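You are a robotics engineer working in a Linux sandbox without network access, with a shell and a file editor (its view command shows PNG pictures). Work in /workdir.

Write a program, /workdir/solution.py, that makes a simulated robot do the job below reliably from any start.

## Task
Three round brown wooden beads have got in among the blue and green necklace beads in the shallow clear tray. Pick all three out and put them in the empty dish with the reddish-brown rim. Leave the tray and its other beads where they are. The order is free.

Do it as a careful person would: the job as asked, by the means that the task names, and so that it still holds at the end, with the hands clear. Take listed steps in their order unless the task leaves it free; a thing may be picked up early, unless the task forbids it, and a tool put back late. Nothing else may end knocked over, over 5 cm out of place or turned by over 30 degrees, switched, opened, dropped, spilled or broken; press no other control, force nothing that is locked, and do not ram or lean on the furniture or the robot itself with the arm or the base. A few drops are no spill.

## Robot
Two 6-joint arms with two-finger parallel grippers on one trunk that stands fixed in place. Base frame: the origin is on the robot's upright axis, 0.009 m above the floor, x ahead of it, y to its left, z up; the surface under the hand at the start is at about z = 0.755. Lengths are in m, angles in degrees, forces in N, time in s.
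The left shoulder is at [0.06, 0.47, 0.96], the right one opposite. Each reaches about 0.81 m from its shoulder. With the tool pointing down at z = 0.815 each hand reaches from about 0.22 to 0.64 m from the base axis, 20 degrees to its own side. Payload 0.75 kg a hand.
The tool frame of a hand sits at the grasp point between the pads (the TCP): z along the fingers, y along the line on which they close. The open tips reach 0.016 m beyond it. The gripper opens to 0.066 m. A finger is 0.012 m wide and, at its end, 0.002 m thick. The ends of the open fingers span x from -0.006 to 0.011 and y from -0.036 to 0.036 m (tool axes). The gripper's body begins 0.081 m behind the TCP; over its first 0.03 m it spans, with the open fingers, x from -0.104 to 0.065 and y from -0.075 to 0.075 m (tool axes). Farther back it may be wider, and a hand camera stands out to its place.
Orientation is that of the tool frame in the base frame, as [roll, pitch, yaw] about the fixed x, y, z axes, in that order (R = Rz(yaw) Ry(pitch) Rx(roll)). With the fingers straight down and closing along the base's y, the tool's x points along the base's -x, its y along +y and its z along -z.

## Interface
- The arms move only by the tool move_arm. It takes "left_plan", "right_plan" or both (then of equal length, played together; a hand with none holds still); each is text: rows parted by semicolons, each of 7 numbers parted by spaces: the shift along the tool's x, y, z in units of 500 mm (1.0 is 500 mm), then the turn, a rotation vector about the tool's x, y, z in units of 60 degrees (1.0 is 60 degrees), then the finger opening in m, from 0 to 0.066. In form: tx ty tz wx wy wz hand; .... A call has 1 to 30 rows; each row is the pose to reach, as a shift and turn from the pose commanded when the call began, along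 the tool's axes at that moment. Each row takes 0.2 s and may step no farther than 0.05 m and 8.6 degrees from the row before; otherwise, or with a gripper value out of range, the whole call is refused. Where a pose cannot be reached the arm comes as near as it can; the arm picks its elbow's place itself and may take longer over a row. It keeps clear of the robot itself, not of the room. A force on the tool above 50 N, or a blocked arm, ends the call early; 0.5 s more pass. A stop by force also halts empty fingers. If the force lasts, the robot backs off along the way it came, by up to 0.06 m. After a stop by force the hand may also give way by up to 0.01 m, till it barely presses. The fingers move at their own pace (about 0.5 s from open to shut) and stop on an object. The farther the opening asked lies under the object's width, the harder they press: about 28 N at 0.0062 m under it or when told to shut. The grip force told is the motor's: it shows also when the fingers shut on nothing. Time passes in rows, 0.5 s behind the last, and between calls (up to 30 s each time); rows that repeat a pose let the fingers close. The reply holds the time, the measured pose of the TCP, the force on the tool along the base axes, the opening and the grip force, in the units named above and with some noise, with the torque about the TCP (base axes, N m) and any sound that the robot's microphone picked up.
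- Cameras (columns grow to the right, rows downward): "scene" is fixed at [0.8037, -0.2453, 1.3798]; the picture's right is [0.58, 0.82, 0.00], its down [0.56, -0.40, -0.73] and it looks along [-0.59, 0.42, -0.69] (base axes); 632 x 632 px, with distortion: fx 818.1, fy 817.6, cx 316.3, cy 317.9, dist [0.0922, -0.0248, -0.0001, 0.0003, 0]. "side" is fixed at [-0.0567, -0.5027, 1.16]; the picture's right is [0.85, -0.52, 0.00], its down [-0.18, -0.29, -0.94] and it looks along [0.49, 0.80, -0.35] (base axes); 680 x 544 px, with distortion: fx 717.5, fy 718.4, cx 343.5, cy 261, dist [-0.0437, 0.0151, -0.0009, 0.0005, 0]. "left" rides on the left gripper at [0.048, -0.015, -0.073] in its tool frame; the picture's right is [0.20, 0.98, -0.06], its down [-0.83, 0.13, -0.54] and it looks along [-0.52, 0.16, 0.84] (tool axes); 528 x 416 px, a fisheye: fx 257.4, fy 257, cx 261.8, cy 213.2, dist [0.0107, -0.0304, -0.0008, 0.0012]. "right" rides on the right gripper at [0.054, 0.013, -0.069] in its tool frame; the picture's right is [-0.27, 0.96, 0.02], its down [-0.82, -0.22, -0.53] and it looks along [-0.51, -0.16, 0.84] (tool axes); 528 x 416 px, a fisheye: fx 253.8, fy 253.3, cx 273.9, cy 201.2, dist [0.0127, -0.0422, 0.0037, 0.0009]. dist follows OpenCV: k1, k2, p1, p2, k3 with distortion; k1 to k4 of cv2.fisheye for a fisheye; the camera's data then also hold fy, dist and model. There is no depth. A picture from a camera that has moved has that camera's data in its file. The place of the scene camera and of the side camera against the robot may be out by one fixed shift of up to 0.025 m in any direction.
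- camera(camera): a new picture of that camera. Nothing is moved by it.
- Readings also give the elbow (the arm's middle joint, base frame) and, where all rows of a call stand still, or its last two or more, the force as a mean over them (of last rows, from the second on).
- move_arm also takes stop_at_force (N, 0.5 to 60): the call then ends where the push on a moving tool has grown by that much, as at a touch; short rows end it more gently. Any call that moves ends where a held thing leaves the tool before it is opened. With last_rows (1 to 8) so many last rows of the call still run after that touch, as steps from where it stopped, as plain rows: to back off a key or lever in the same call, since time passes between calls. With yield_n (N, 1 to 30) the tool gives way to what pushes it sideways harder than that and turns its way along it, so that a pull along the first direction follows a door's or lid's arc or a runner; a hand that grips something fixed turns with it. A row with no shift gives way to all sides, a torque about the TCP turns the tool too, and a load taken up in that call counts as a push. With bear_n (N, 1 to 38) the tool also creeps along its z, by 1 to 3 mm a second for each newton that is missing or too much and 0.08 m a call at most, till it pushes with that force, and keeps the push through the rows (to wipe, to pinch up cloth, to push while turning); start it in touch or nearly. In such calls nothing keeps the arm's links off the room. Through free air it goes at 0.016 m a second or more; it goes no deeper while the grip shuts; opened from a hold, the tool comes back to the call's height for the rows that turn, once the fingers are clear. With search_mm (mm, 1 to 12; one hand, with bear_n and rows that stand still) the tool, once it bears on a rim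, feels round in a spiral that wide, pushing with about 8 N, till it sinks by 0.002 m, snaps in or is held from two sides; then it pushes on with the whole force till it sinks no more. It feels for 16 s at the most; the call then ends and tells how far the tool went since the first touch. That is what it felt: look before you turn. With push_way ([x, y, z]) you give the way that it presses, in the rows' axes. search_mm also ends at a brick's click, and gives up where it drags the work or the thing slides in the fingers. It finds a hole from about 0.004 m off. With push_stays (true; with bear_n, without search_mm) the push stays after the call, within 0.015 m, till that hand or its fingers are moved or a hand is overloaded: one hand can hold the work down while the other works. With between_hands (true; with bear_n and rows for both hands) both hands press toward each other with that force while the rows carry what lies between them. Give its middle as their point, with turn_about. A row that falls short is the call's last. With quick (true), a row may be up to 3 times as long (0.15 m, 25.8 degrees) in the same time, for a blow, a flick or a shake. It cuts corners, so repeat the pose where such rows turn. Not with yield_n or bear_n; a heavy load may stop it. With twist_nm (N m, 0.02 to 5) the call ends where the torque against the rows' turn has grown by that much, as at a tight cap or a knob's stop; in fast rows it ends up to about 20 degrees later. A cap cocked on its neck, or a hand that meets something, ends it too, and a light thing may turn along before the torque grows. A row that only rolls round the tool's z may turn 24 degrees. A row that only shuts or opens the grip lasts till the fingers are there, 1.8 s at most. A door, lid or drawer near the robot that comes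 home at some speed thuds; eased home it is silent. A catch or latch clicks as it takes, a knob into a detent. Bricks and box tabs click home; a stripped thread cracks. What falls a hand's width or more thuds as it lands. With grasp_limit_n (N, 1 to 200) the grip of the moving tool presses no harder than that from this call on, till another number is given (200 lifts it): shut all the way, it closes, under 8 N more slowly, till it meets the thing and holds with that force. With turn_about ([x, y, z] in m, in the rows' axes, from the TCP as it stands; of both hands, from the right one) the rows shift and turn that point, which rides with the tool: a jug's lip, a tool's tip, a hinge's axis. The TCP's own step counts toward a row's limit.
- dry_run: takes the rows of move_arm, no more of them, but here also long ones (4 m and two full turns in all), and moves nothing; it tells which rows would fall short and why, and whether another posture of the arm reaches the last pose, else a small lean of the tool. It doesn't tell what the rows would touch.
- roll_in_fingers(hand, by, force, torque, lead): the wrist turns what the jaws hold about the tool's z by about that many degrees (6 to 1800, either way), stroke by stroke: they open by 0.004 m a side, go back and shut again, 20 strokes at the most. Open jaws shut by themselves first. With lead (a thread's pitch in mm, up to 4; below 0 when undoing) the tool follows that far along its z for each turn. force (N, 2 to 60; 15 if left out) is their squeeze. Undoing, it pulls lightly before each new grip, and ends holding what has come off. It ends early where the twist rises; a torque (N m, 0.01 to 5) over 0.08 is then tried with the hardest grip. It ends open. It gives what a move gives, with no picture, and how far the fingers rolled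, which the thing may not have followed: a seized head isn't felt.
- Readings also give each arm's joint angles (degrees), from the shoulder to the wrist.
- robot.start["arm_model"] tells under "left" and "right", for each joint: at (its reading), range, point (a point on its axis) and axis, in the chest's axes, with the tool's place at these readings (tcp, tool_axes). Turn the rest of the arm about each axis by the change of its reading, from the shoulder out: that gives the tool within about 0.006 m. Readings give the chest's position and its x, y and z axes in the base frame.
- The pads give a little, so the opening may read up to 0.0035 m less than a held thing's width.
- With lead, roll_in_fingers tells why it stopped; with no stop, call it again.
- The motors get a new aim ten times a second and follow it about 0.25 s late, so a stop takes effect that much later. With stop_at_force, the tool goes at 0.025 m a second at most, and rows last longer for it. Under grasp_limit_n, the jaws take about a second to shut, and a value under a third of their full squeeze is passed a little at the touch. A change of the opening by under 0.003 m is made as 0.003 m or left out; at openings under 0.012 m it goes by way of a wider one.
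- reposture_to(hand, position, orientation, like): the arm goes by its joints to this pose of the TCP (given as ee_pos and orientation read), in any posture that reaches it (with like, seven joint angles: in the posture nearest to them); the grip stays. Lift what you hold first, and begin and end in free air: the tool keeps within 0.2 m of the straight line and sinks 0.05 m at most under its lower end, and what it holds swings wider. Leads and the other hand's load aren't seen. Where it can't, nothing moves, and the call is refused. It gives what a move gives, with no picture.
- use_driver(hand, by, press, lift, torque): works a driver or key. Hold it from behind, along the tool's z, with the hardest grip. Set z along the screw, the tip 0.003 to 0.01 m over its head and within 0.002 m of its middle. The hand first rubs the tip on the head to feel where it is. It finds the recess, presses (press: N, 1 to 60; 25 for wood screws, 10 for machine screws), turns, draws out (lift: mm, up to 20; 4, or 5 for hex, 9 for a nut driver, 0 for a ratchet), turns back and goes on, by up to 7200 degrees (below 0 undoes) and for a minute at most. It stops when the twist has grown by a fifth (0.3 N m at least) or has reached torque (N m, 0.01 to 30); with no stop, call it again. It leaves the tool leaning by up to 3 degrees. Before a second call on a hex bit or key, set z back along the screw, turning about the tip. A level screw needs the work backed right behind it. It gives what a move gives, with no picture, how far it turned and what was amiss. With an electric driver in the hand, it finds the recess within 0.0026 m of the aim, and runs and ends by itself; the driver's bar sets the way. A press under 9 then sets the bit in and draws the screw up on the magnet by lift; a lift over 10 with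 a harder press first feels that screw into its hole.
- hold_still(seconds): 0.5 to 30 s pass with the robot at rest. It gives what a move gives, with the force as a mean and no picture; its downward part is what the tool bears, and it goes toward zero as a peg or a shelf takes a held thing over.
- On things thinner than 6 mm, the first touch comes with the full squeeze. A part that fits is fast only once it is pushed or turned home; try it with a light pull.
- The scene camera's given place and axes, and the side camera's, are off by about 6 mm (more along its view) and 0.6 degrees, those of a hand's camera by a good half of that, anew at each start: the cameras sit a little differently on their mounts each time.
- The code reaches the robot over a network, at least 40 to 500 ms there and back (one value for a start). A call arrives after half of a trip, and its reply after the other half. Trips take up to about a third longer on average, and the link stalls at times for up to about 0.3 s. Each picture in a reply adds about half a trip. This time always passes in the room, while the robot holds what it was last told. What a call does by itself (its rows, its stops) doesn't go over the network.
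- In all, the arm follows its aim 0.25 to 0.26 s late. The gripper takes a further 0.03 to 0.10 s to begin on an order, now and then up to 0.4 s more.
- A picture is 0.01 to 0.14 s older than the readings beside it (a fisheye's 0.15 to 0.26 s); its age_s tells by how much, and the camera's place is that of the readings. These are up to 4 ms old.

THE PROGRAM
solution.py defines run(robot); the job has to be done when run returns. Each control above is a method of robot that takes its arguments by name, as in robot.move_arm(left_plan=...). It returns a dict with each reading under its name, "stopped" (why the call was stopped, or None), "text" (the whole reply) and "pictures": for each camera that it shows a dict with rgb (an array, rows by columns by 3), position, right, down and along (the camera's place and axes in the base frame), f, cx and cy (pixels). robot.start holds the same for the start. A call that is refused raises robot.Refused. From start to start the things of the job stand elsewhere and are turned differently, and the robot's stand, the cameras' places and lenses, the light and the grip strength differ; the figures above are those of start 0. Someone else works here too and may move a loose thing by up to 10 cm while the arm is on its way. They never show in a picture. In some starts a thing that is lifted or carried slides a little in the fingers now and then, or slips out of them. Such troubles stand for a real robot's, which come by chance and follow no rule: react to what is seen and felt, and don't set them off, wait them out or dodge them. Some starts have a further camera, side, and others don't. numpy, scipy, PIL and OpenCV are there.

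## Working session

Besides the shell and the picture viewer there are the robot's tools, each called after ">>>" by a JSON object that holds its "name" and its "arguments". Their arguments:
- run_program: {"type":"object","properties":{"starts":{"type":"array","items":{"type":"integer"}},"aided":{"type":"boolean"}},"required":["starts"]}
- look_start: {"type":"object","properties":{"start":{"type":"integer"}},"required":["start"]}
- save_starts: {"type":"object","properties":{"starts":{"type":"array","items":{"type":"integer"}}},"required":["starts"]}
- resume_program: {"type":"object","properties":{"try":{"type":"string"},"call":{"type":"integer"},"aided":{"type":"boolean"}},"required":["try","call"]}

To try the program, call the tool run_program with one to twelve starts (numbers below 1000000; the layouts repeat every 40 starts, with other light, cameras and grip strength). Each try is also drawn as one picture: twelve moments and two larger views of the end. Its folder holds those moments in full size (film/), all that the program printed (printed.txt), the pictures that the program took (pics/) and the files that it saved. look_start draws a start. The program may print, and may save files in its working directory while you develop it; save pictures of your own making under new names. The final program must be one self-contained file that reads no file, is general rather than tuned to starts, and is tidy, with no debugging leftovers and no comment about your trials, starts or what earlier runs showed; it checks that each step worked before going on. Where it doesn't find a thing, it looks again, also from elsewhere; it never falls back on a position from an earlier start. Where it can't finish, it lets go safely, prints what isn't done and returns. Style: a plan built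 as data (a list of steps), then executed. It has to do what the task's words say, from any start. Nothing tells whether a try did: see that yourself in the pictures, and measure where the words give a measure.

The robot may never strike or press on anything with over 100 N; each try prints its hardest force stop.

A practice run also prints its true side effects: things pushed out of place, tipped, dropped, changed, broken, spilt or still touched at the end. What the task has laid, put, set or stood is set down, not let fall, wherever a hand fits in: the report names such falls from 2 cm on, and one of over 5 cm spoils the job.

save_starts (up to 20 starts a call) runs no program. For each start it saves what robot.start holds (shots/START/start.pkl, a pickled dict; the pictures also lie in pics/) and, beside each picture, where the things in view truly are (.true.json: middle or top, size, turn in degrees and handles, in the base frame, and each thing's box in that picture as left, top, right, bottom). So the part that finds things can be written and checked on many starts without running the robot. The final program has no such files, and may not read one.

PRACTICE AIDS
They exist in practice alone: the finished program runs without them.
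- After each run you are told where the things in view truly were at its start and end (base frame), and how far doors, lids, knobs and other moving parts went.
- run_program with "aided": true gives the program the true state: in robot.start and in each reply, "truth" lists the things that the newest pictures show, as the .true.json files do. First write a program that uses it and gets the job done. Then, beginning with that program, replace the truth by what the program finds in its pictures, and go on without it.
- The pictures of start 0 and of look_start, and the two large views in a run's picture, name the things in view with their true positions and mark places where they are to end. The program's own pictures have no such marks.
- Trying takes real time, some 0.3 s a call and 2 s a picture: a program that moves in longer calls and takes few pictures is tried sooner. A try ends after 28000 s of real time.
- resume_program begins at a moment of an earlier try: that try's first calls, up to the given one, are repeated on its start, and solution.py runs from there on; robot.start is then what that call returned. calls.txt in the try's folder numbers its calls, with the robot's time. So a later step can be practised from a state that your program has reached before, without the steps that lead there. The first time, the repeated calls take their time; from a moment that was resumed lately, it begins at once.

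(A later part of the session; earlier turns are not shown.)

View /workdir/dev/a.png

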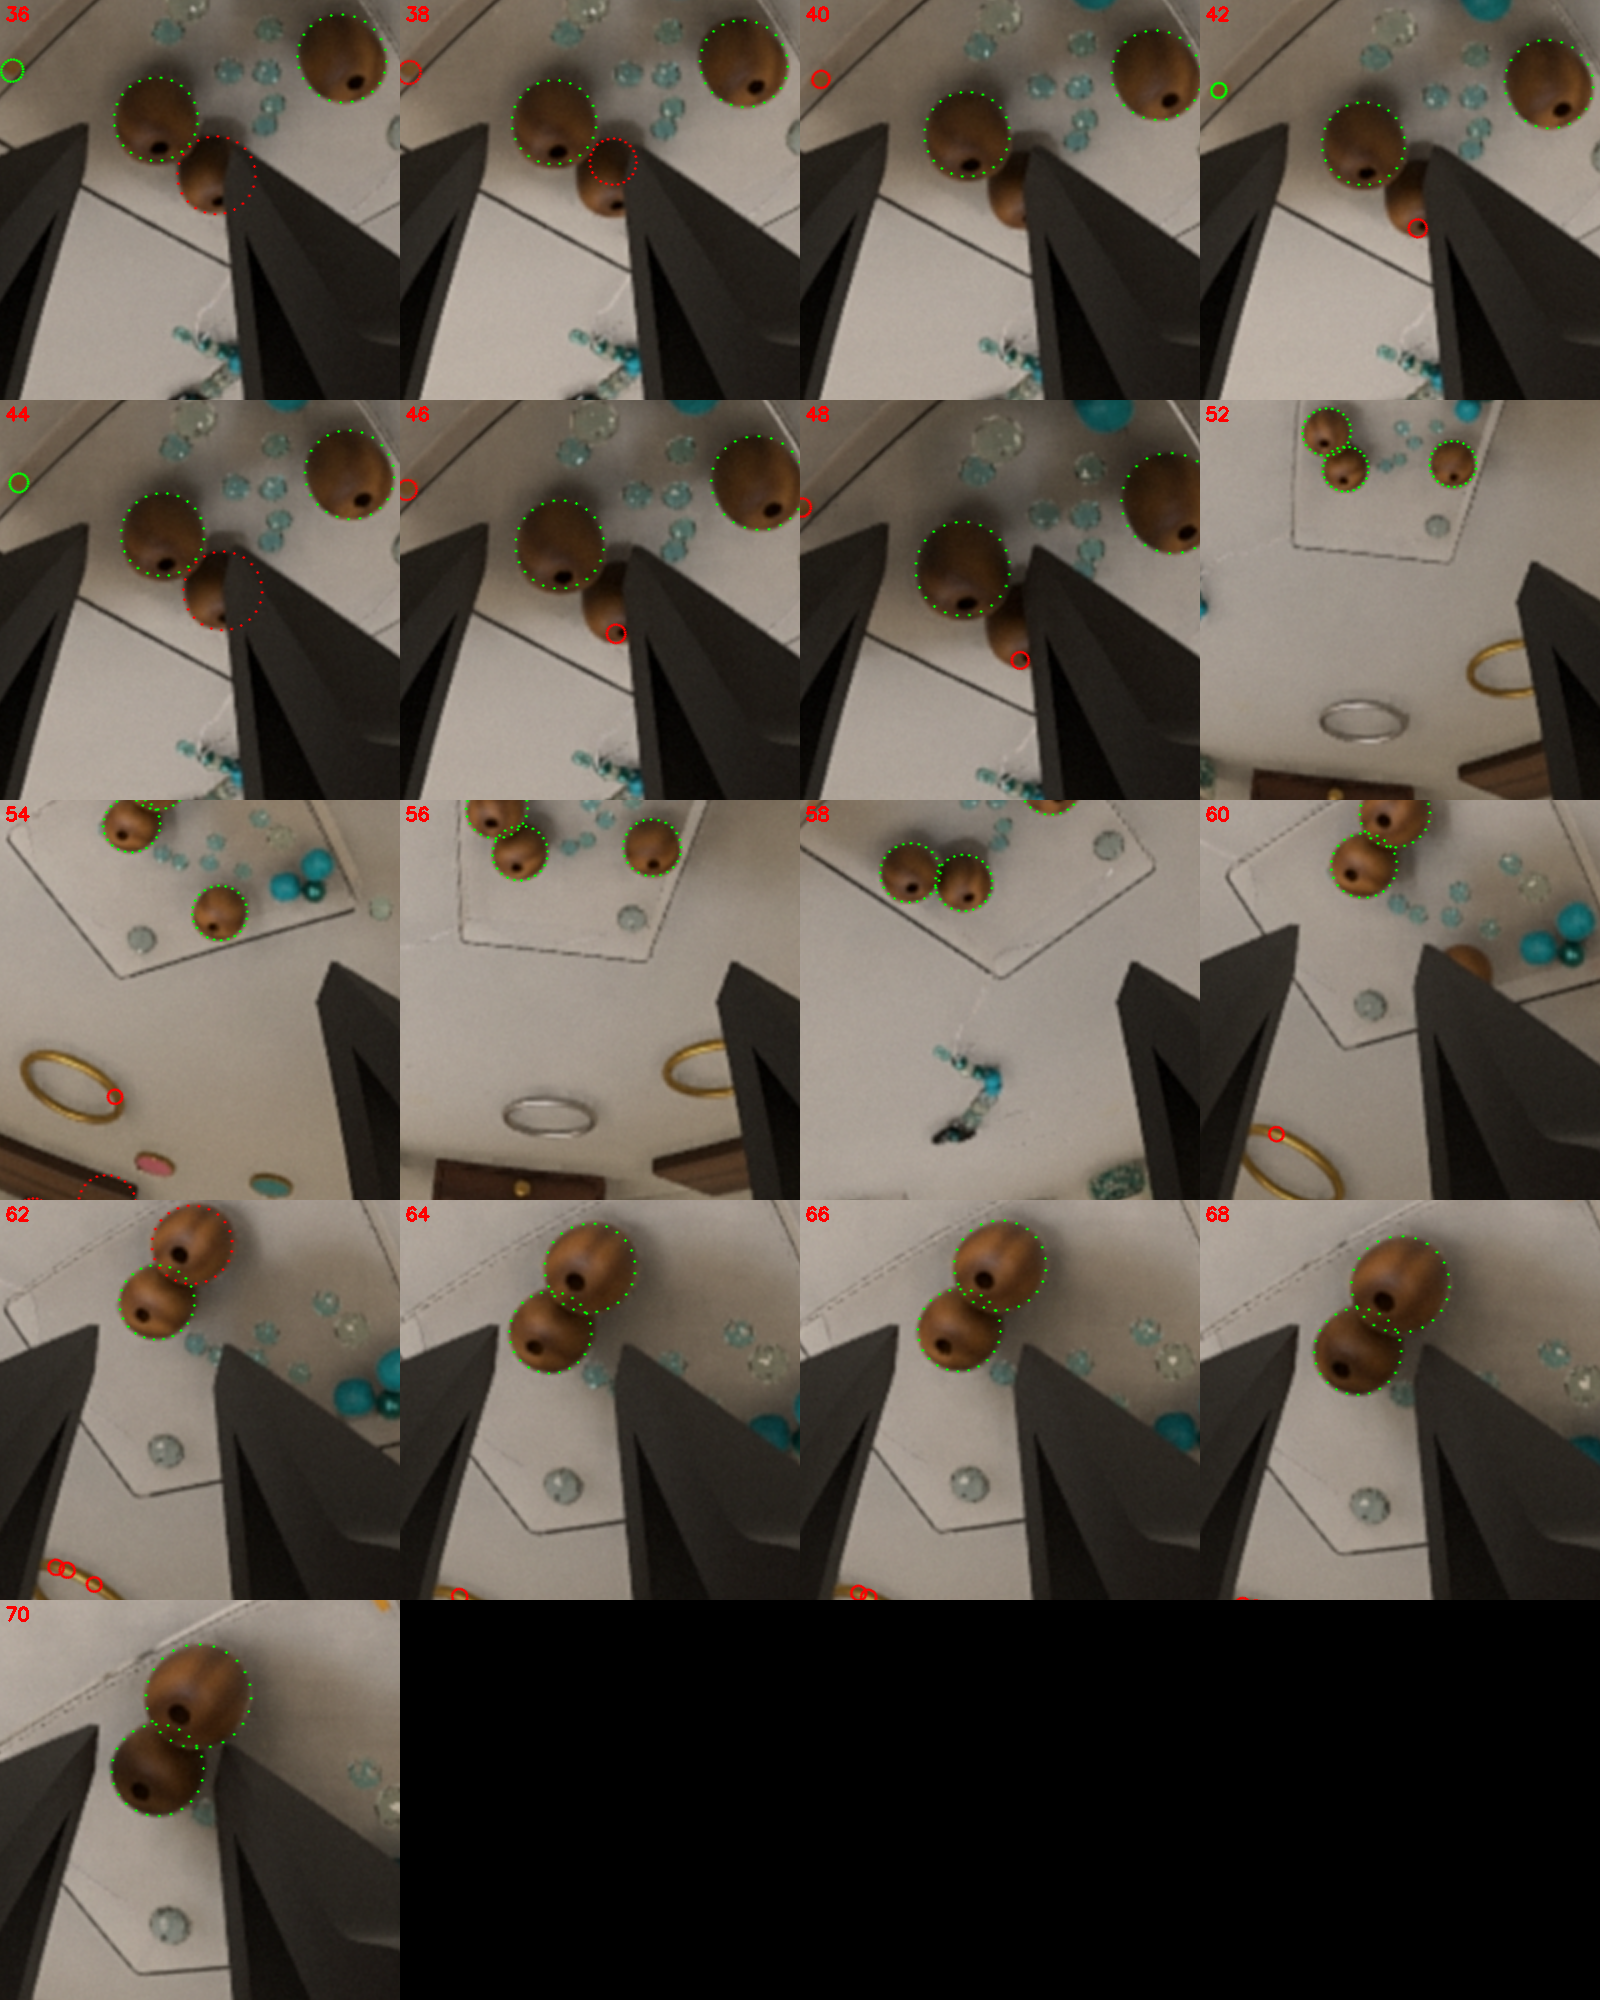

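```bash
cd /workdir/dev; ls; wc -l src/*.py; cat src/1_head.py src/3_arm.py
```

```text
D.npy
a.png
b.png
beads.py
build.py
dbg.sh
ed.py
id2_body.py
id_body.py
jl.py
kin.py
m_left.png
m_right.png
m_scene.png
m_scene2.png
m_scene3.png
m_side.png
mk_trace.py
mont.py
plot.py
replay.py
show.py
sol.py
src
src_v1
t64.py
t_cal.py
t_coarse.py
t_discs.py
t_drop.py
t_finger.py
t_hand.py
t_j2.py
t_j3.py
t_j4.py
t_j5.py
t_map.py
t_margin.py
t_reach.py
t_start.py
t_tall.py
t_trace.py
t_trace2.py
t_trace3.py
t_trace4.py
t_v2.py
tr
trays.png
truth.py
view.py
  157 src/1_head.py
  372 src/2_vision.py
  266 src/3_arm.py
   86 src/4_plan.py
  429 src/5_job.py
   49 src/8_inject.py
   72 src/9_dev.py
 1431 total
"""Pick the three wooden beads out of the clear tray and set them down in the brown-rimmed dish.

All cameras together give rough places. The working arm then calibrates itself on its own
fingertips and on the beads, plans each grasp around the tray's walls and the other beads, and
closes in under its hand camera. Lengths are in metres, angles in radians.
"""
from collections import Counter, deque, namedtuple
from copy import copy
from functools import partial
from itertools import chain, combinations, cycle, product

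import cv2
import numpy as np
from scipy import ndimage
from scipy.optimize import least_squares, linear_sum_assignment, lsq_linear
from scipy.spatial.transform import Rotation

DEG = np.pi / 180
UP = np.array([0.0, 0.0, 1.0])

# Rough sizes of the things; the pictures and touch refine them.
BEAD_COUNT = 3
BEAD_WIDTH = 0.0177
TRAY_LENGTHS, TRAY_WIDTHS = (5.0, 6.0), (3.7, 4.5)  # in bead widths
TRAY_RIM = 0.0047  # above a wooden bead's middle
DISH_RIM = 0.015  # likewise
DISH_DEPTH = 0.021
DISH_RADII = (0.044, 0.064)
BENCH_HEIGHTS = np.arange(0.5, 1.05, 0.004)

# The robot. Tool frame: z along the fingers, y along their closing line.
OPEN = 0.066
EMPTY_GAP = 0.0125  # fingers that shut farther hold no wooden bead
TIP_Z = 0.016
TIP_X = (-0.00154, 0.00825)
TIP_THICKNESS = 0.00186
EDGE_SLOPE, FACE_SLOPE, BACK_SLOPE, BACK_EDGE_SLOPE = 0.3465, 0.0926, 0.4254, 0.2046
PINCH = np.array([np.mean(TIP_X), 0.0, 0.012])  # where the middle of a held bead belongs
HAND_SPHERES = np.array([[0, 0.055, -0.095, 0.03], [0, -0.055, -0.095, 0.03],
                         [-0.085, 0, -0.125, 0.035], [0, 0, -0.14, 0.04], [0, 0, -0.2, 0.045]])
STAND_FRONT, STAND_TOP = 0.18, 0.835
TOOL_DOWN = np.diag([-1.0, 1.0, -1.0])
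JOINTS = [0, 1, 3, 4, 5, 6]  # the readings that move
RANGE_MARGIN = 1.7 * DEG  # friction stops a joint this far short of its range's end
LEAST_FOLD = 8 * DEG  # half the elbow's bend
MOST_ROLL = 125 * DEG
PLAY = np.array([0.12, 0, 0.42, 0.2, 0.25, 0.2]) * DEG  # how far friction keeps each joint behind its aim
PLAY_PER_REACH = np.array([0, 2.3, 0, 0, 0, 0]) * DEG
REVERSAL_COSTS = np.array([1, 25, 8, 1, 3, 0])
ARM_LEEWAY = np.array([0.1 * DEG] + [2.5 * DEG] * 5 + [0.0007] * 3)

# The way of working.
GRIP_FORCE = 15
CARRY_HEIGHT = 0.043
RELEASE = 0.008  # how much wider than a bead the fingers open in the dish
RING_SEEN, TRAY_SEEN = 0.2, 0.33  # least scores
MOST_MISSES = 16
LOOKOUT_HEIGHT = 0.28
LOOKOUTS = [(0.24, 0), (0.36, 40), (0.3, -25), (0.42, 15)]  # distance from the shoulder, degrees inward
# Viewpoints: distance of the fingers, side lean and roll in degrees.
CALIBRATION_VIEWS = [(0.12, 0, 0), (0.08, 0, -60), (0.08, -18, -20), (0.065, 0, 0), (0.08, 18, 20), (0.08, 0, 60)]
SURVEY_VIEWS = [(0.075, 0, -50), (0.075, 0, 0), (0.075, 0, 50)]
RUN_UP = 0.05
# Stages of closing in from there: distance to go, and the miss allowed along the tool's axes.
APPROACH = [(0.03, (0.003, 0.003, 0.006)), (0.015, (0.0012, 0.001, 0.003)),
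            (0.007, (0.0015, 0.0015, 0.003)), (0.0, (0.0018, 0.0018, 0.0012))]

Pose = namedtuple("Pose", "place axes")


class Miss(Exception):
    """A step did not work out."""


# ---------------------------------------------------------------- geometry

def unit(vectors):
    vectors = np.asarray(vectors, float)
    return vectors / np.linalg.norm(vectors, axis=-1, keepdims=True)


def length(vectors):
    return np.linalg.norm(vectors, axis=-1)


def apart(a, b):
    """Distance as seen from above."""
    return length(np.asarray(a)[..., :2] - np.asarray(b)[..., :2])


def at_height(place, height):
    return np.r_[place[:2], height]


def cross_axes(way):
    """Two unit vectors at right angles to a direction and to each other."""
    first = unit(np.cross(way, np.eye(3)[np.argmin(np.abs(way))]))
    return np.array([first, np.cross(unit(way), first)])


def turn(vectors):
    return Rotation.from_rotvec(vectors).as_matrix()


def turn_vector(matrix):
    return Rotation.from_matrix(matrix).as_rotvec()


def orthonormal(matrix):
    u, _, v = np.linalg.svd(matrix)
    return u @ v


def risk(room):
    """Cost of passing something at this distance."""
    return np.logaddexp(0, (0.0005 - room) / 0.0008)


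def crossing(starts, throughs):
    """The point nearest to some lines, and its greatest distance from them."""
    starts = np.asarray(starts)
    across = np.array([np.eye(3) - np.outer(way, way) for way in unit(throughs - starts)])
    point = np.linalg.lstsq(across.sum(0), np.einsum("nij,nj->i", across, starts), rcond=None)[0]
    return point, length(np.einsum("nij,nj->ni", across, point - starts)).max()


def circle(count):
    angles = np.arange(count) * 2 * np.pi / count
    return np.c_[np.cos(angles), np.sin(angles)]


def best_circle(points, low, high, tolerance):
    """Middle, radius and inliers of the circle that most of the points lie on, or None."""
    if len(points) < 8:
        return None
    trios = points[np.random.default_rng(0).integers(len(points), size=(120, 3))]
    lhs = 2 * (trios[:, 1:] - trios[:, :1])
    rhs = (trios[:, 1:] ** 2 - trios[:, :1] ** 2).sum(2)
    sound = np.abs(np.linalg.det(lhs)) > 1e-3 * high ** 2
    middles = np.linalg.solve(lhs[sound], rhs[sound, :, None])[..., 0]
    radii = length(trios[sound, 0] - middles)
    sound = (radii > low) & (radii < high)
    if not sound.any():
        return None
    misses = length(points - middles[sound, None]) - radii[sound, None]
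    miss = misses[np.argmin(np.minimum(misses ** 2, tolerance ** 2).sum(1))]
    for _ in range(3):
        on = np.abs(miss) < tolerance
        if on.sum() < 8:
            return None
        fit = np.linalg.lstsq(np.c_[2 * points[on], np.ones(on.sum())],
                              (points[on] ** 2).sum(1), rcond=None)[0]
        middle, radius = fit[:2], length(points[on] - fit[:2]).mean()
        miss = length(points - middle) - radius
    return (middle, radius, on) if low < radius < high else None


# ---------------------------------------------------------------- the arm

class Arm:
    """One arm with its hand camera. Places are calibrated ones; an attitude is the tool's
    lean away from the shoulder, its lean to the side and its roll."""

    def __init__(self, robot, hand):
        model, chest = robot.start["arm_model"][hand], np.array(robot.start["chest position"])
        self.robot, self.hand = robot, hand
        self.zero = np.radians(model["at"])[JOINTS]
        self.lowest, self.highest = np.radians(model["range"])[JOINTS].T
        self.pivots = chest + np.array(model["point"])[JOINTS]
        self.spins = unit(np.array(model["axis"])[JOINTS])
        self.tool = Pose(chest + model["tcp"], orthonormal(np.transpose(model["tool_axes"])))
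        self.shoulder, elbow, wrist = self.pivots[[1, 2, 4]]
        self.links = length(elbow - self.shoulder) + length(wrist - elbow)
        self.least_rise = np.arcsin(unit(elbow - self.shoulder)[2]) + self.zero[1] - self.highest[1] + RANGE_MARGIN
        self.wrist = (wrist - self.tool.place) @ self.tool.axes  # in the tool frame
        view = View(robot.start["pictures"][hand])
        self.told_mount = Pose((view.place - self.tool.place) @ self.tool.axes, self.tool.axes.T @ view.axes)
        self.mount = self.told_mount
        self.errors = np.zeros(9)  # of the joints' readings, and of the hand's place on the wrist
        self.joints = self.zero
        self.aim = Pose(self.tool.place, TOOL_DOWN)  # the pose last commanded
        self.slack = np.zeros(6)  # how far the aim leads to overcome the joints' friction
        self.opening, self.gap = OPEN, robot.start[hand + "_finger_gap"]

    def chain(self, joints):
        """The tool's pose at these joint angles, and its rates of change with them."""
        axes, shift, pivots, spins = np.eye(3), np.zeros(3), [], []
        for pivot, spin, step in zip(self.pivots, self.spins, turn(self.spins * (joints - self.zero)[:, None])):
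            pivots.append(axes @ pivot + shift)
            spins.append(axes @ spin)
            shift, axes = shift + axes @ (pivot - step @ pivot), axes @ step
        place = axes @ self.tool.place + shift
        return Pose(place, axes @ self.tool.axes), np.c_[np.cross(spins, place - pivots), spins].T

    def forward(self, joints):
        return self.chain(joints)[0]

    def inverse(self, pose, joints):
        for _ in range(40):
            (place, axes), rates = self.chain(joints)
            miss = np.r_[pose.place - place, turn_vector(pose.axes @ axes.T)]
            if length(miss) < 1e-6:
                break
            step = np.linalg.solve(rates.T @ rates + 1e-5 * np.eye(6), rates.T @ miss)
            joints = joints + step / max(1, length(step) / 0.2)
        return joints

    def true_tool(self, joints, errors):
        place, axes = self.forward(joints + errors[:6])
        return Pose(place + axes @ errors[6:], axes)

    def camera(self, joints, errors):
        place, axes = self.true_tool(joints, errors)
        return Pose(place + axes @ self.mount.place, axes @ self.mount.axes)

    def pinch(self):
        place, axes = self.true_tool(self.joints, self.errors)
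        return Pose(place + axes @ PINCH, axes)

    def polar(self, point):
        """Distance and bearing from the shoulder's upright axis, and height."""
        x, y = point[:2] - self.shoulder[:2]
        return np.array([np.hypot(x, y), np.arctan2(y, x), point[2]])

    def point(self, distance, bearing, height):
        return np.r_[self.shoulder[:2] + distance * np.array([np.cos(bearing), np.sin(bearing)]), height]

    def axes(self, point, attitudes):
        lean, side, roll = np.transpose(attitudes)
        return (turn(self.polar(point)[1] * UP) @ turn(np.stack([side, -lean, 0 * lean], -1))
                @ TOOL_DOWN @ turn(np.multiply.outer(roll, UP)))

    def attitude(self, pose):
        local = turn(-self.polar(pose.place)[1] * UP) @ pose.axes
        x, y, z = local[:, 2]
        lean, side = np.array([x, y]) / np.sinc(np.arctan2(np.hypot(x, y), -z) / np.pi)
        rolled = self.axes(pose.place, (lean, side, 0)).T @ pose.axes
        return np.array([lean, side, np.arctan2(rolled[1, 0], rolled[0, 0])])

    def strain(self, places, axes):
        """Cost of these poses of the pinch point: it grows as the elbow straightens and the upper arm
        nears its lowest, and is infinite unless they are well within the joints' ranges."""
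        fingers = axes[..., 2]
        wrist = places + axes @ (self.wrist - PINCH - self.errors[6:]) - self.shoulder
        fold = np.arccos(np.minimum(length(wrist) / self.links, 0.999))
        rise = np.arcsin(unit(wrist)[..., 2])
        outward, slope = (fingers * unit(wrist * [1, 1, 0])).sum(-1), rise - fold
        along_forearm = outward * np.cos(slope) + fingers[..., 2] * np.sin(slope)
        below_forearm = outward * np.sin(slope) - fingers[..., 2] * np.cos(slope)
        spare = rise + fold - self.least_rise + self.errors[1]
        able = (fold > LEAST_FOLD) & (spare > 0) & (below_forearm > 0.3) & (along_forearm > -0.45)
        return np.where(able, 0.008 / fold ** 2 + 0.3 * np.exp(-spare / (0.8 * DEG)), np.inf)

    def hand_room(self, places, axes, floor):
        """Distance of the gripper's body from a floor and from the robot's stand."""
        spheres = np.r_[HAND_SPHERES, [[*self.mount.place - 0.018 * self.mount.axes[:, 2], 0.015]]]
        x, _, z = np.moveaxis(places[..., None] + axes @ spheres[:, :3].T, -2, 0)
        stand = np.hypot(np.maximum(x - STAND_FRONT, 0), np.maximum(z - STAND_TOP, 0))
        return (np.minimum(z - floor, stand - 0.012) - spheres[:, 3]).min(-1)

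    def facing(self, point, standoff=0.0, side=0.0, roll=0.0):
        """The pose that points the fingers at a point from a distance, as upright and as near to the
        given side lean and roll as the arm allows, or None."""
        changes = np.mgrid[-40:57:2, -24:25:6, -75:76:15].reshape(3, -1).T * DEG
        attitudes = changes + (0, side, roll)
        axes = self.axes(point, attitudes)
        places = point - standoff * axes[..., 2]
        room = self.hand_room(places, axes, point[2])
        costs = changes ** 2 @ (1, 2, 0.5) + risk(room / 8) + self.strain(places, axes)
        costs[(room < 0) | (np.abs(attitudes[:, 2]) > MOST_ROLL)] = np.inf
        return Pose(places[costs.argmin()], axes[costs.argmin()]) if costs.min() < np.inf else None

    def joints_for(self, pose, near):
        tool = Pose(pose.place - pose.axes @ (PINCH + self.errors[6:]), pose.axes)
        return self.inverse(tool, near + self.errors[:6]) - self.errors[:6]

    def arc(self, pose, shares):
        """Poses at shares of the way to a pose, on an arc around the shoulder."""
        start, end = (np.r_[self.polar(p.place), self.attitude(p)] for p in (self.pinch(), pose))
        states = start + np.outer(shares, end - start)
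        places = [self.point(*state[:3]) for state in states]
        return [Pose(place, self.axes(place, state[3:])) for place, state in zip(places, states)]

    def steps_to(self, pose, stride, swing):
        """How many steps of a given length and angle it takes to a pose."""
        if pose is None:
            raise Miss("the place is out of reach")
        now = self.pinch()
        angles = np.r_[self.polar(pose.place)[1] - self.polar(now.place)[1], self.attitude(pose) - self.attitude(now)]
        return 1 + int(max(length(pose.place - now.place) / stride, length(angles) / swing))

    def go(self, pose, pace=0.02):
        """Bring the pinch point smoothly to a pose."""
        phases = np.linspace(0, np.pi, self.steps_to(pose, pace, 4.5 * DEG) + 2)[1:]
        path = [self.joints]
        for waypoint in self.arc(pose, (1 - np.cos(phases)) / 2):
            path.append(self.joints_for(waypoint, path[-1]))
        self.drive(path, 15)

    def glide(self, pose):
        """Go to a pose without sinking under it, in short legs that each make good the last one's sag."""
        shares = np.linspace(0, 1, self.steps_to(pose, 0.07, 30 * DEG) + 1)[1:]
        for place, axes in self.arc(pose, shares):
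            sag = pose.place[2] - self.pinch().place[2]
            if sag > 0.008:
                self.shift(sag * UP, pace=0.008)
            self.go(Pose(at_height(place, max(place[2], pose.place[2])), axes), pace=0.009)

    def nudge(self, pose, tolerance):
        """A short, exact move. A joint that reverses lands less surely, so a little of the attitude,
        and of the tolerance along the tool's axes, is given up to keep the joints going their way
        and within their ranges."""
        exact = self.joints_for(pose, self.joints) - self.joints
        rates = self.chain(self.joints + self.errors[:6])[1]
        weighted = np.r_[3 * (rates[:3].T @ pose.axes / tolerance).T, rates[3:] / (0.6 * DEG)]

        def option(signs):
            spare = signs * (np.where(signs > 0, self.highest, self.lowest) - self.joints) - RANGE_MARGIN
            fit = lsq_linear(weighted * signs, weighted @ exact, (0, np.maximum(spare, 1e-6)), method="bvls")
            return 2 * fit.cost + REVERSAL_COSTS @ (self.slack * signs <= 0), fit.x * signs

        step = min(map(option, np.array(list(product((-1, 1), repeat=6)))), key=lambda costed: costed[0])[1]
        self.drive(self.joints + np.outer((0, 0.2, 0.65, 1), step), 100)

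    def drive(self, path, keenness):
        """Follow a path of joint angles, with the aim leading each joint by what friction takes."""
        slackened, aims = self.forward(self.joints + self.slack), []
        shift, twist = self.aim.place - slackened.place, self.aim.axes @ slackened.axes.T
        for joints, step in zip(path[1:], np.diff(path, axis=0)):
            place, axes = self.forward(joints)
            play = PLAY + PLAY_PER_REACH * apart(place + axes @ self.wrist, self.shoulder)
            self.slack = np.clip(self.slack + keenness * step, -play, play)
            place, axes = self.forward(np.clip(joints + self.slack, self.lowest, self.highest))
            aims.append(Pose(place + shift, twist @ axes))
        self.follow(aims + aims[-1:] * 2)

    def shift(self, way, pace=0.02):
        place, axes = self.pinch()
        self.go(Pose(place + way, axes), pace)

    def set_fingers(self, opening):
        self.opening = opening
        self.follow([self.aim] * 2)

    def follow(self, aims):
        """Send a path of the tool's poses as rows of allowed length."""
        path = [self.aim]
        for aim in aims:
            place, axes = path[-1]
            shift, twist = aim.place - place, turn_vector(axes.T @ aim.axes)
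            rows = 1 + int(max(length(shift) / 0.045, length(twist) / (7.5 * DEG)))
            path += [Pose(place + share * shift, axes @ turn(share * twist)) for share in np.arange(1, rows + 1) / rows]
        for first in range(1, len(path), 28):
            self.send(path[first:first + 28])

    def send(self, aims):
        origin = self.aim
        rows = [[*(place - origin.place) @ origin.axes / 0.5, *turn_vector(origin.axes.T @ axes) / (60 * DEG),
                 self.opening] for place, axes in aims]
        plan = "; ".join(" ".join(f"{value:.6f}" for value in row) for row in rows)
        try:
            reply = self.robot.move_arm(**{self.hand + "_plan": plan}, grasp_limit_n=GRIP_FORCE)
        except self.robot.Refused as refusal:
            raise Miss(f"the move was refused: {refusal}") from refusal
        reached = Pose(np.array(reply[self.hand + "_ee_pos"]),
                       Rotation.from_euler("xyz", reply[self.hand + "_orientation"], degrees=True).as_matrix())
        self.joints = self.inverse(reached, np.radians(reply[self.hand + "_joint angles"])[JOINTS])
        self.aim, self.gap = aims[-1], reply[self.hand + "_finger_gap"]
        if reply["stopped"]:
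            self.aim, self.slack = reached, np.zeros(6)
            raise Miss(reply["stopped"])
        if self.opening == 0 and not self.holding():
            raise Miss("there is no bead between the fingers")

    def holding(self):
        return self.opening == 0 and self.gap > EMPTY_GAP

    def look(self):
        """A new view from the hand camera, at its calibrated place."""
        view = take_view(self.robot, self.hand)
        axes = view.axes @ self.told_mount.axes.T
        self.joints = self.inverse(Pose(view.place - axes @ self.told_mount.place, axes), self.joints)
        return view.at(self.camera(self.joints, self.errors))


# Beads seen in one view: the arm's joint angles, the beads' numbers, their rays in camera axes and half angles.
Sighting = namedtuple("Sighting", "joints numbers rays angles")


def pair_up(seen, known):
    """Indices of the seen and the known places that match under a common shift, and that shift."""
    def under(shift):
        gaps = np.minimum(apart(seen[:, None] + shift, known), 0.008)
        rows, columns = linear_sum_assignment(gaps)
        close = gaps[rows, columns] < 0.008
        return gaps[rows, columns].sum() + 0.15 * length(shift[:2]), rows[close], columns[close], shift

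    return min((under(k - s) for s in seen for k in known), key=lambda pairing: pairing[0])[1:]


def fit_beads(arm, sightings, places, width, leeway):
    """The beads' places and width, and the arm's errors within their leeway, that fit all sightings."""
    def ray_misses(x):
        sideways, sizes = [], []
        for joints, numbers, rays, angles in sightings:
            camera = arm.camera(joints, arm.errors + x[:9] * leeway)
            towards = x[10:].reshape(-1, 3)[numbers] - camera.place
            sideways.append(towards - rays @ camera.axes.T * length(towards)[:, None])
            sizes.append(2 * np.sin(angles) * length(towards) - x[9])
        return np.concatenate(sideways), np.concatenate(sizes)

    def misses(x):
        sideways, sizes = ray_misses(x)
        heights = x[12::3]
        return np.r_[sideways.ravel() / 0.0002, sizes / 0.0005, (heights - heights.mean()) / 0.0004,
                     (x[9] - width) / 0.0008, x[:9]]

    x = least_squares(misses, np.r_[np.zeros(9), width, places.ravel()], loss="soft_l1", f_scale=3,
                      x_scale="jac", max_nfev=60).x
    scatter = np.percentile(length(ray_misses(x)[0]), 90)
    return x[10:].reshape(-1, 3), x[9], arm.errors + x[:9] * leeway, scatter
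```

```bash
cd /workdir/dev; cat src/5_job.py
```

```text
# ---------------------------------------------------------------- the steps

class Job:
    """What is known so far."""

    def __init__(self, robot):
        self.robot = robot
        self.arms = [Arm(robot, hand) for hand in ("left", "right")]
        self.arm = None  # the working one
        self.shortfalls = Counter()  # how often each arm did not reach
        self.calibrated = False
        self.level_shift = 0.0  # from the heights that the other cameras give to the working arm's
        self.lookouts = chain([None], cycle(LOOKOUTS))
        self.searched = deque(maxlen=2)  # rings within which the hand camera lately found no bead
        self.group = None  # middle of the beads to be fetched next
        self.beads = np.zeros((0, 3))
        self.width = BEAD_WIDTH
        self.tray = self.dish = self.grasp = self.spot = None
        self.obstacles = []
        self.tried = []  # grasps
        self.in_dish = []

    def holding(self):
        return self.arm is not None and self.arm.holding()

    def loose(self, place):
        return apart(place, self.dish.middle) > self.dish.radius - self.width / 4

    def heights(self):
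        return [self.group[2]] if self.calibrated else BENCH_HEIGHTS


def go_to_lookout(job, arm, lookout):
    """Take an arm high over its own side of the bench."""
    distance, inward = lookout
    height = arm.tool.place[2]
    if job.group is not None:
        height = max(job.group[2] - min(job.level_shift, 0) + LOOKOUT_HEIGHT, STAND_TOP + 0.08)
    if arm.pinch().place[2] < height - 0.08:
        reach, bearing, _ = arm.polar(arm.pinch().place)
        arm.go(arm.facing(arm.point(min(reach, 0.5), bearing, height)))
    arm.go(arm.facing(arm.point(distance, -inward * DEG * np.sign(arm.shoulder[1]), height)))


def look_around(job):
    """Views from all cameras, each time with the hands at another lookout."""
    lookout = next(job.lookouts)
    if lookout is None:
        return [View(picture) for picture in job.robot.start["pictures"].values()]
    for arm in sorted(job.arms, key=lambda arm: arm is not job.arm):
        go_to_lookout(job, arm, lookout)
    views = [take_view(job.robot, name) for name in job.robot.start["pictures"]
             if job.arm is None or name != job.arm.hand]
    views = [view.at(Pose(view.place + job.level_shift * UP, view.axes)) for view in views]
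    return views if job.arm is None else views + [job.arm.look()]


def locate(job):
    """Rough places of the loose beads and of the dish."""
    views = look_around(job)

    def take_best(ignored):
        groups = find_bead_groups(views, job.heights(), ignored)
        if groups:
            job.group = max(groups, key=lambda group: group.score).middle

    if not job.calibrated:
        take_best([job.searched] * len(views))
    if job.group is None:
        raise Miss("no wooden beads in sight")
    rings = [find_ring(view, np.array([0.5, 0, job.group[2] + DISH_RIM]), 0.75, 0.002) for view in views]
    best = max(rings, key=lambda ring: ring.score + sum(
        other.score for other in rings if apart(ring.middle, other.middle) < 0.07))
    print("rings", [(r.middle, round(r.score, 2)) for r in rings])  # DEV
    if best.score < RING_SEEN:
        raise Miss("the dish is not in sight")
    job.dish = best
    take_best([[ring if apart(ring.middle, best.middle) < 0.07 else best, *job.searched] for ring in rings])
    print("group", job.group, "dish", best)  # DEV


def choose_arm(job):
    """Work with the arm that has to reach least far, and park the other."""
    def stretch(arm):
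        distance = max(apart(job.group, arm.shoulder) + 0.03, apart(job.dish.middle, arm.shoulder) - 0.01)
        return distance + 0.05 * job.shortfalls[arm] - 0.04 * (arm is job.arm)

    best = min(job.arms, key=stretch)
    print("arm", best.hand, [round(stretch(a), 3) for a in job.arms])  # DEV
    if best is not job.arm and not job.holding():
        job.arm, job.calibrated = best, False
    for arm in job.arms:
        if arm is not job.arm:
            go_to_lookout(job, arm, LOOKOUTS[0])


def move_group(job, group):
    """Take over a better place of the beads; all other heights go with theirs."""
    rise = group[2] - job.group[2]
    job.group = group
    if not job.calibrated:
        job.level_shift += rise
        job.dish = job.dish._replace(middle=job.dish.middle + rise * UP)


def find_group_nearby(job, standoff):
    """Point the hand camera at the loose beads, following them if they are not where they were."""
    for _ in range(3):
        job.arm.go(job.arm.facing(job.group, standoff))
        view = job.arm.look()
        groups = find_bead_groups([view], job.heights(), [[job.dish]])
        if not groups:
            break
        expected = job.group
        move_group(job, max(groups, key=lambda group: group.score - 8 * apart(group.middle, expected)).middle)
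        print("nearby", job.group)  # DEV
        if apart(job.group, expected) < 0.4 * standoff:
            return view
    job.searched.append(Ring(job.group, 0.05, 0))
    raise Miss("the hand camera does not see the beads")


def measure_beads(job, viewpoints, leeway):
    """Fix the loose beads' places from several viewpoints; gives the views."""
    arm, shots, sightings, places = job.arm, [], [], np.zeros((0, 3))
    for standoff, side, roll in viewpoints:
        pose = arm.facing(job.group, standoff, side * DEG, roll * DEG)
        if pose is None:
            continue
        arm.go(pose)
        view = arm.look()
        shots.append((view, arm.joints))
        found = [(place, disc) for place, disc in beads_in(view, job.group[2], job.width, 0.55)
                 if apart(place, job.group) < 0.1 and job.loose(place)]
        if not found:
            continue
        seen, discs = np.array([place for place, _ in found]), [disc for _, disc in found]
        numbers, shift = np.full(len(seen), -1), 0
        if len(places):
            rows, columns, shift = pair_up(seen, places)
            numbers[rows] = columns
        new = numbers < 0
        numbers[new] = len(places) + np.arange(new.sum())
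        places = np.r_[places, seen[new] + shift]
        sightings.append(Sighting(arm.joints, numbers, np.array([disc.ray for disc in discs]) @ view.axes,
                                  np.array([disc.angle for disc in discs])))
    print("sightings", [list(map(int, s.numbers)) for s in sightings])  # DEV
    if len(sightings) < 0.65 * len(viewpoints):
        raise Miss("the beads show in too few pictures")
    places, width, errors, scatter = fit_beads(arm, sightings, places, job.width, leeway)
    print("fit", places, "w %.2f" % (width * 1e3), errors[:6] / DEG, errors[6:] * 1e3, "scatter %.2f" % (scatter * 1e3))  # DEV
    places = places[np.bincount(np.concatenate([s.numbers for s in sightings])) > len(sightings) / 2]
    if scatter > 0.0018 or not 0 < len(places) <= BEAD_COUNT:
        raise Miss("the pictures of the beads do not agree")
    job.beads, job.width, arm.errors = places, width, errors
    move_group(job, places.mean(0))
    return [view.at(arm.camera(joints, errors)) for view, joints in shots]


def calibrate(job):
    """Find how the camera sits on the hand, and how far the joints' readings are out."""
    arm = job.arm
    arm.opening = OPEN
    views = [find_group_nearby(job, standoff) for standoff in (0.2, 0.13)]
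    fits = [fit_fingers(view.at(arm.told_mount), arm.gap) for view in views]
    fits = [fit for fit in fits if fit is not None]
    print("finger fits", np.array(fits) * 1e3)  # DEV
    if not fits:
        raise Miss("the fingertips do not show clearly")
    change = np.mean(fits, axis=0)
    arm.mount = Pose(arm.told_mount.place + change[:3], turn(change[3:]) @ arm.told_mount.axes)
    measure_beads(job, CALIBRATION_VIEWS, ARM_LEEWAY)
    job.calibrated = True


def sight_dish(job):
    """Update the dish from a new picture; gives the view and how far the dish was off."""
    view = job.arm.look()
    ring = find_ring(view, job.dish.middle, 0.14, 0.0015)
    print("ring", ring)  # DEV
    if ring.score < RING_SEEN:
        raise Miss("the hand camera does not see the dish")
    ring = find_ring(view, ring.middle, 0.01, 0.0005, (ring.radius - 0.0015, ring.radius + 0.0015))
    job.dish, off = ring, apart(ring.middle, job.dish.middle)
    return view, off


def beads_in_dish(job, view):
    height = job.dish.middle[2] - DISH_DEPTH + job.width / 2
    return [place for place, _ in beads_in(view, height, job.width, 0.5) if not job.loose(place)]


def inspect_dish(job):
    """Fix the dish's rim from two sides and count the beads in it."""
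    arm = job.arm
    for _ in range(3):
        views, rings = [], []
        for roll in sorted((-45 * DEG, 45 * DEG), key=lambda roll: abs(roll - arm.attitude(arm.pinch())[2])):
            arm.go(arm.facing(job.dish.middle, 0.09, roll=roll))
            views.append(sight_dish(job)[0])
            rings.append(job.dish)
        middle, scatter = crossing([view.place for view in views], [ring.middle for ring in rings])
        print("dish", middle, "scatter %.2f" % (scatter * 1e3))  # DEV
        if scatter < 0.002 and abs(middle[2] - job.group[2] - DISH_RIM) < 0.025:
            scale = length(middle - views[-1].place) / length(job.dish.middle - views[-1].place)
            job.dish = job.dish._replace(middle=middle, radius=job.dish.radius * scale)
            job.in_dish = max((beads_in_dish(job, view) for view in views), key=len)
            print("in dish", job.dish, job.in_dish)  # DEV
            return
    raise Miss("the pictures of the dish do not agree")


def survey(job):
    """Measure the loose beads and what stands around them."""
    job.arm.opening = OPEN
    find_group_nearby(job, 0.11)
    views = measure_beads(job, SURVEY_VIEWS, 0)
    tray = find_tray(views, job.group + TRAY_RIM * UP, job.width)
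    if tray.score > TRAY_SEEN or job.tray is None:
        job.tray = tray
    job.obstacles = [wall_balls(np.r_[tray_rim(job.tray), dish_rim(job.dish)]),
                     find_small_beads(views, job.group - job.width / 2 * UP)]
    print("tray score %.2f" % tray.score, "small", len(job.obstacles[1]))  # DEV
    job.views = views  # DEV


def choose_grasp(job):
    """Take the bead that is easiest to get at."""
    grasps = [best_grasp(job.arm, bead, job.width,
                         [*job.obstacles, balls(np.delete(job.beads, i, 0), job.width / 2)], job.tried)
              for i, bead in enumerate(job.beads)]
    job.grasp = min(filter(None, grasps), key=lambda grasp: grasp.cost, default=None)
    if job.grasp is None or free_spot(job.arm, job.dish, job.in_dish, job.width) is None:
        job.shortfalls[job.arm] += 1
        raise Miss("the beads or the dish are out of reach")
    job.tried.append(job.grasp)
    dev_grasp(job, grasps)  # DEV


def sight_bead(job, bead):
    place = trace_bead(job.arm.look(), bead, job.width)
    if place is None:
        raise Miss("the bead is no longer where it was")
    print("    sight", np.round((place - bead) * 1e3, 1), end=" ")  # DEV
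    return place


def close_in(job):
    """Bring the open fingers around the bead, lining up anew at each stage."""
    arm, (_, bead, axes, offset, opening) = job.arm, job.grasp
    arm.opening = opening
    arm.go(Pose(bead - axes @ (offset + RUN_UP * UP), axes))
    bead = sight_bead(job, bead)
    for standoff, tolerance in APPROACH:
        for lenience in np.linspace(1, 1.8, 7):
            arm.nudge(Pose(bead - axes @ (offset + standoff * UP), axes), tolerance)
            bead = sight_bead(job, bead)
            miss = (bead - arm.pinch().place) @ axes - offset - standoff * UP
            print("standoff", standoff, "miss", np.round(miss * 1e3, 1), "att", np.round(turn_vector(arm.pinch().axes.T @ axes) / DEG, 1), np.sign(arm.slack).astype(int))  # DEV
            if (np.abs(miss) / lenience < tolerance).all():
                break
        else:
            raise Miss("the fingers do not settle on the bead")


def grip(job):
    job.arm.set_fingers(0)
    print("gap %.1f" % (job.arm.gap * 1e3))  # DEV
    if job.arm.gap > job.width + 0.0025:
        job.arm.set_fingers(job.grasp.opening)
        raise Miss("the fingers did not close on the bead alone")


def lift(job):
    job.arm.shift(0.02 * UP, pace=0.006)
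    roll = job.arm.attitude(job.arm.pinch())[2]
    job.arm.go(job.arm.facing(job.grasp.bead + CARRY_HEIGHT * UP, roll=roll), pace=0.008)


def carry(job):
    """Take the bead, low over the bench, to above a free spot in the dish."""
    arm = job.arm
    for _ in range(4):
        job.spot = free_spot(arm, job.dish, job.in_dish, job.width)
        if job.spot is None:
            raise Miss("the dish is out of reach")
        print("spot", (job.spot.place - job.dish.middle) * 1e3, arm.attitude(job.spot) / DEG)  # DEV
        arm.glide(Pose(at_height(job.spot.place, job.dish.middle[2] - DISH_RIM + CARRY_HEIGHT), job.spot.axes))
        view, off = sight_dish(job)
        if off < 0.004:
            return
        job.in_dish = beads_in_dish(job, view)
    raise Miss("the dish does not stay in place")


def lower(job):
    """Go down in small steps until the dish's floor stops the bead, then ease off. Friction also stalls
    the arm now and then, so the higher above the expected floor, the longer a stall has to last."""
    arm = job.arm
    level = job.dish.middle[2] - DISH_DEPTH + job.width / 2
    arm.go(Pose(at_height(job.spot.place, level + 0.011), job.spot.axes), pace=0.007)
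    stalls, easy_aim, height = 0, arm.aim, arm.pinch().place[2] - level
    while stalls < np.clip(1 + height / 0.0035, 2, 6) and height > -0.014:
        arm.nudge(Pose(arm.pinch().place - 0.0025 * UP, arm.pinch().axes), 0.001)
        before, height = height, min(height, arm.pinch().place[2] - level)
        stalls, easy_aim = (stalls + 1, easy_aim) if before - height < 0.0011 else (0, arm.aim)
        print("  lower %.1f" % ((arm.pinch().place[2] - level) * 1e3))  # DEV
    arm.follow([easy_aim])
    if abs(height) > 0.014:
        raise Miss("the dish's floor is not where it should be")


def let_go(job):
    job.arm.set_fingers(job.width + RELEASE)
    back_off(job)


def back_off(job):
    """Draw the fingers out of the tray or the dish, and open them fully if they are empty."""
    arm = job.arm
    place, axes = arm.pinch()
    rise = job.group[2] + CARRY_HEIGHT + 0.015 * (not job.holding()) - place[2]
    if rise > 0.005:
        arm.shift(axes[:, 2] * rise / axes[2, 2], pace=0.01)
    if not job.holding():
        arm.opening = OPEN


def recover(job):
    """Get clear after a miss. A bead that has slipped out is looked for under the hand next."""
    arm = job.arm
    if arm is None:
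        return
    if arm.opening == 0 and not arm.holding():
        arm.opening = job.width
        if job.loose(arm.pinch().place):
            job.group = at_height(arm.pinch().place, job.group[2])
    back_off(job)


def confirm(job, count):
    inspect_dish(job)
    if len(job.in_dish) < count:
        raise Miss(f"the dish shows {len(job.in_dish)} wooden beads instead of {count}")


def withdraw(job):
    """Leave the hand open and clear; a bead still held goes back to where it lay."""
    if job.holding():
        for height in (CARRY_HEIGHT, 0.01, 0):
            job.arm.glide(Pose(job.grasp.bead + height * UP, job.grasp.axes))
        let_go(job)
    if job.arm is not None:
        back_off(job)
        go_to_lookout(job, job.arm, LOOKOUTS[0])


# ---------------------------------------------------------------- the plan

# A step is skipped unless it is needed. After its misses, the plan goes back to each of its retries in turn.
Step = namedtuple("Step", "name action needed retries")


def build_plan():
    def unfinished(job):
        return len(job.in_dish) < BEAD_COUNT

    def is_low(job):
        return job.holding() and job.arm.pinch().place[2] < job.grasp.bead[2] + 0.015

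    def bead_steps(count):
        def to_place(job):
            return len(job.in_dish) < count

        def to_fetch(job):
            return to_place(job) and not job.holding()

        return [Step("survey", survey, to_fetch, ["survey", "locate"]),
                Step("choose a grasp", choose_grasp, to_fetch, ["locate"]),
                Step("close in", close_in, to_fetch, ["survey"]),
                Step("grip", grip, to_fetch, ["survey"]),
                Step("lift", lift, is_low, ["survey"]),
                Step("carry", carry, to_place, ["inspect the dish"]),
                Step("lower", lower, to_place, ["inspect the dish"]),
                Step("let go", let_go, to_place, ["inspect the dish"]),
                Step("confirm", partial(confirm, count=count), to_place, ["inspect the dish"])]

    plan = [Step("locate", locate, unfinished, ["locate"]),
            Step("choose the arm", choose_arm, unfinished, ["locate"]),
            Step("calibrate", calibrate, lambda job: not job.calibrated, ["calibrate", "locate"]),
            Step("inspect the dish", inspect_dish, unfinished, ["locate"])]
    for count in range(1, BEAD_COUNT + 1):
        plan += bead_steps(count)
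    return plan


def attempt(name, action, job):
    print("==", name, DEV["calls"])  # DEV
    try:
        action(job)
    except Miss as miss:
        print(f"{name}: {miss}")
        dev_miss(name, miss)  # DEV
        return False
    return True


def execute(plan, job):
    index, misses = 0, Counter()
    while index < len(plan) and sum(misses.values()) < MOST_MISSES:
        step = plan[index]
        if not step.needed(job) or attempt(step.name, step.action, job):
            index += 1
            continue
        retry = step.retries[misses[index] % len(step.retries)]
        misses[index] += 1
        attempt("recover", recover, job)
        index = max(i for i in range(index + 1) if plan[i].name == retry)


def run(robot):
    job = Job(robot)
    execute(build_plan(), job)
    if not any(attempt("withdraw", withdraw, job) for _ in range(3)):
        print("Not done: the hand could not be taken clear.")
    if len(job.in_dish) < BEAD_COUNT:
        print(f"Not done: {BEAD_COUNT - len(job.in_dish)} of the wooden beads are not in the dish.")
    else:
        print("Done: all three wooden beads lie in the dish.")
```

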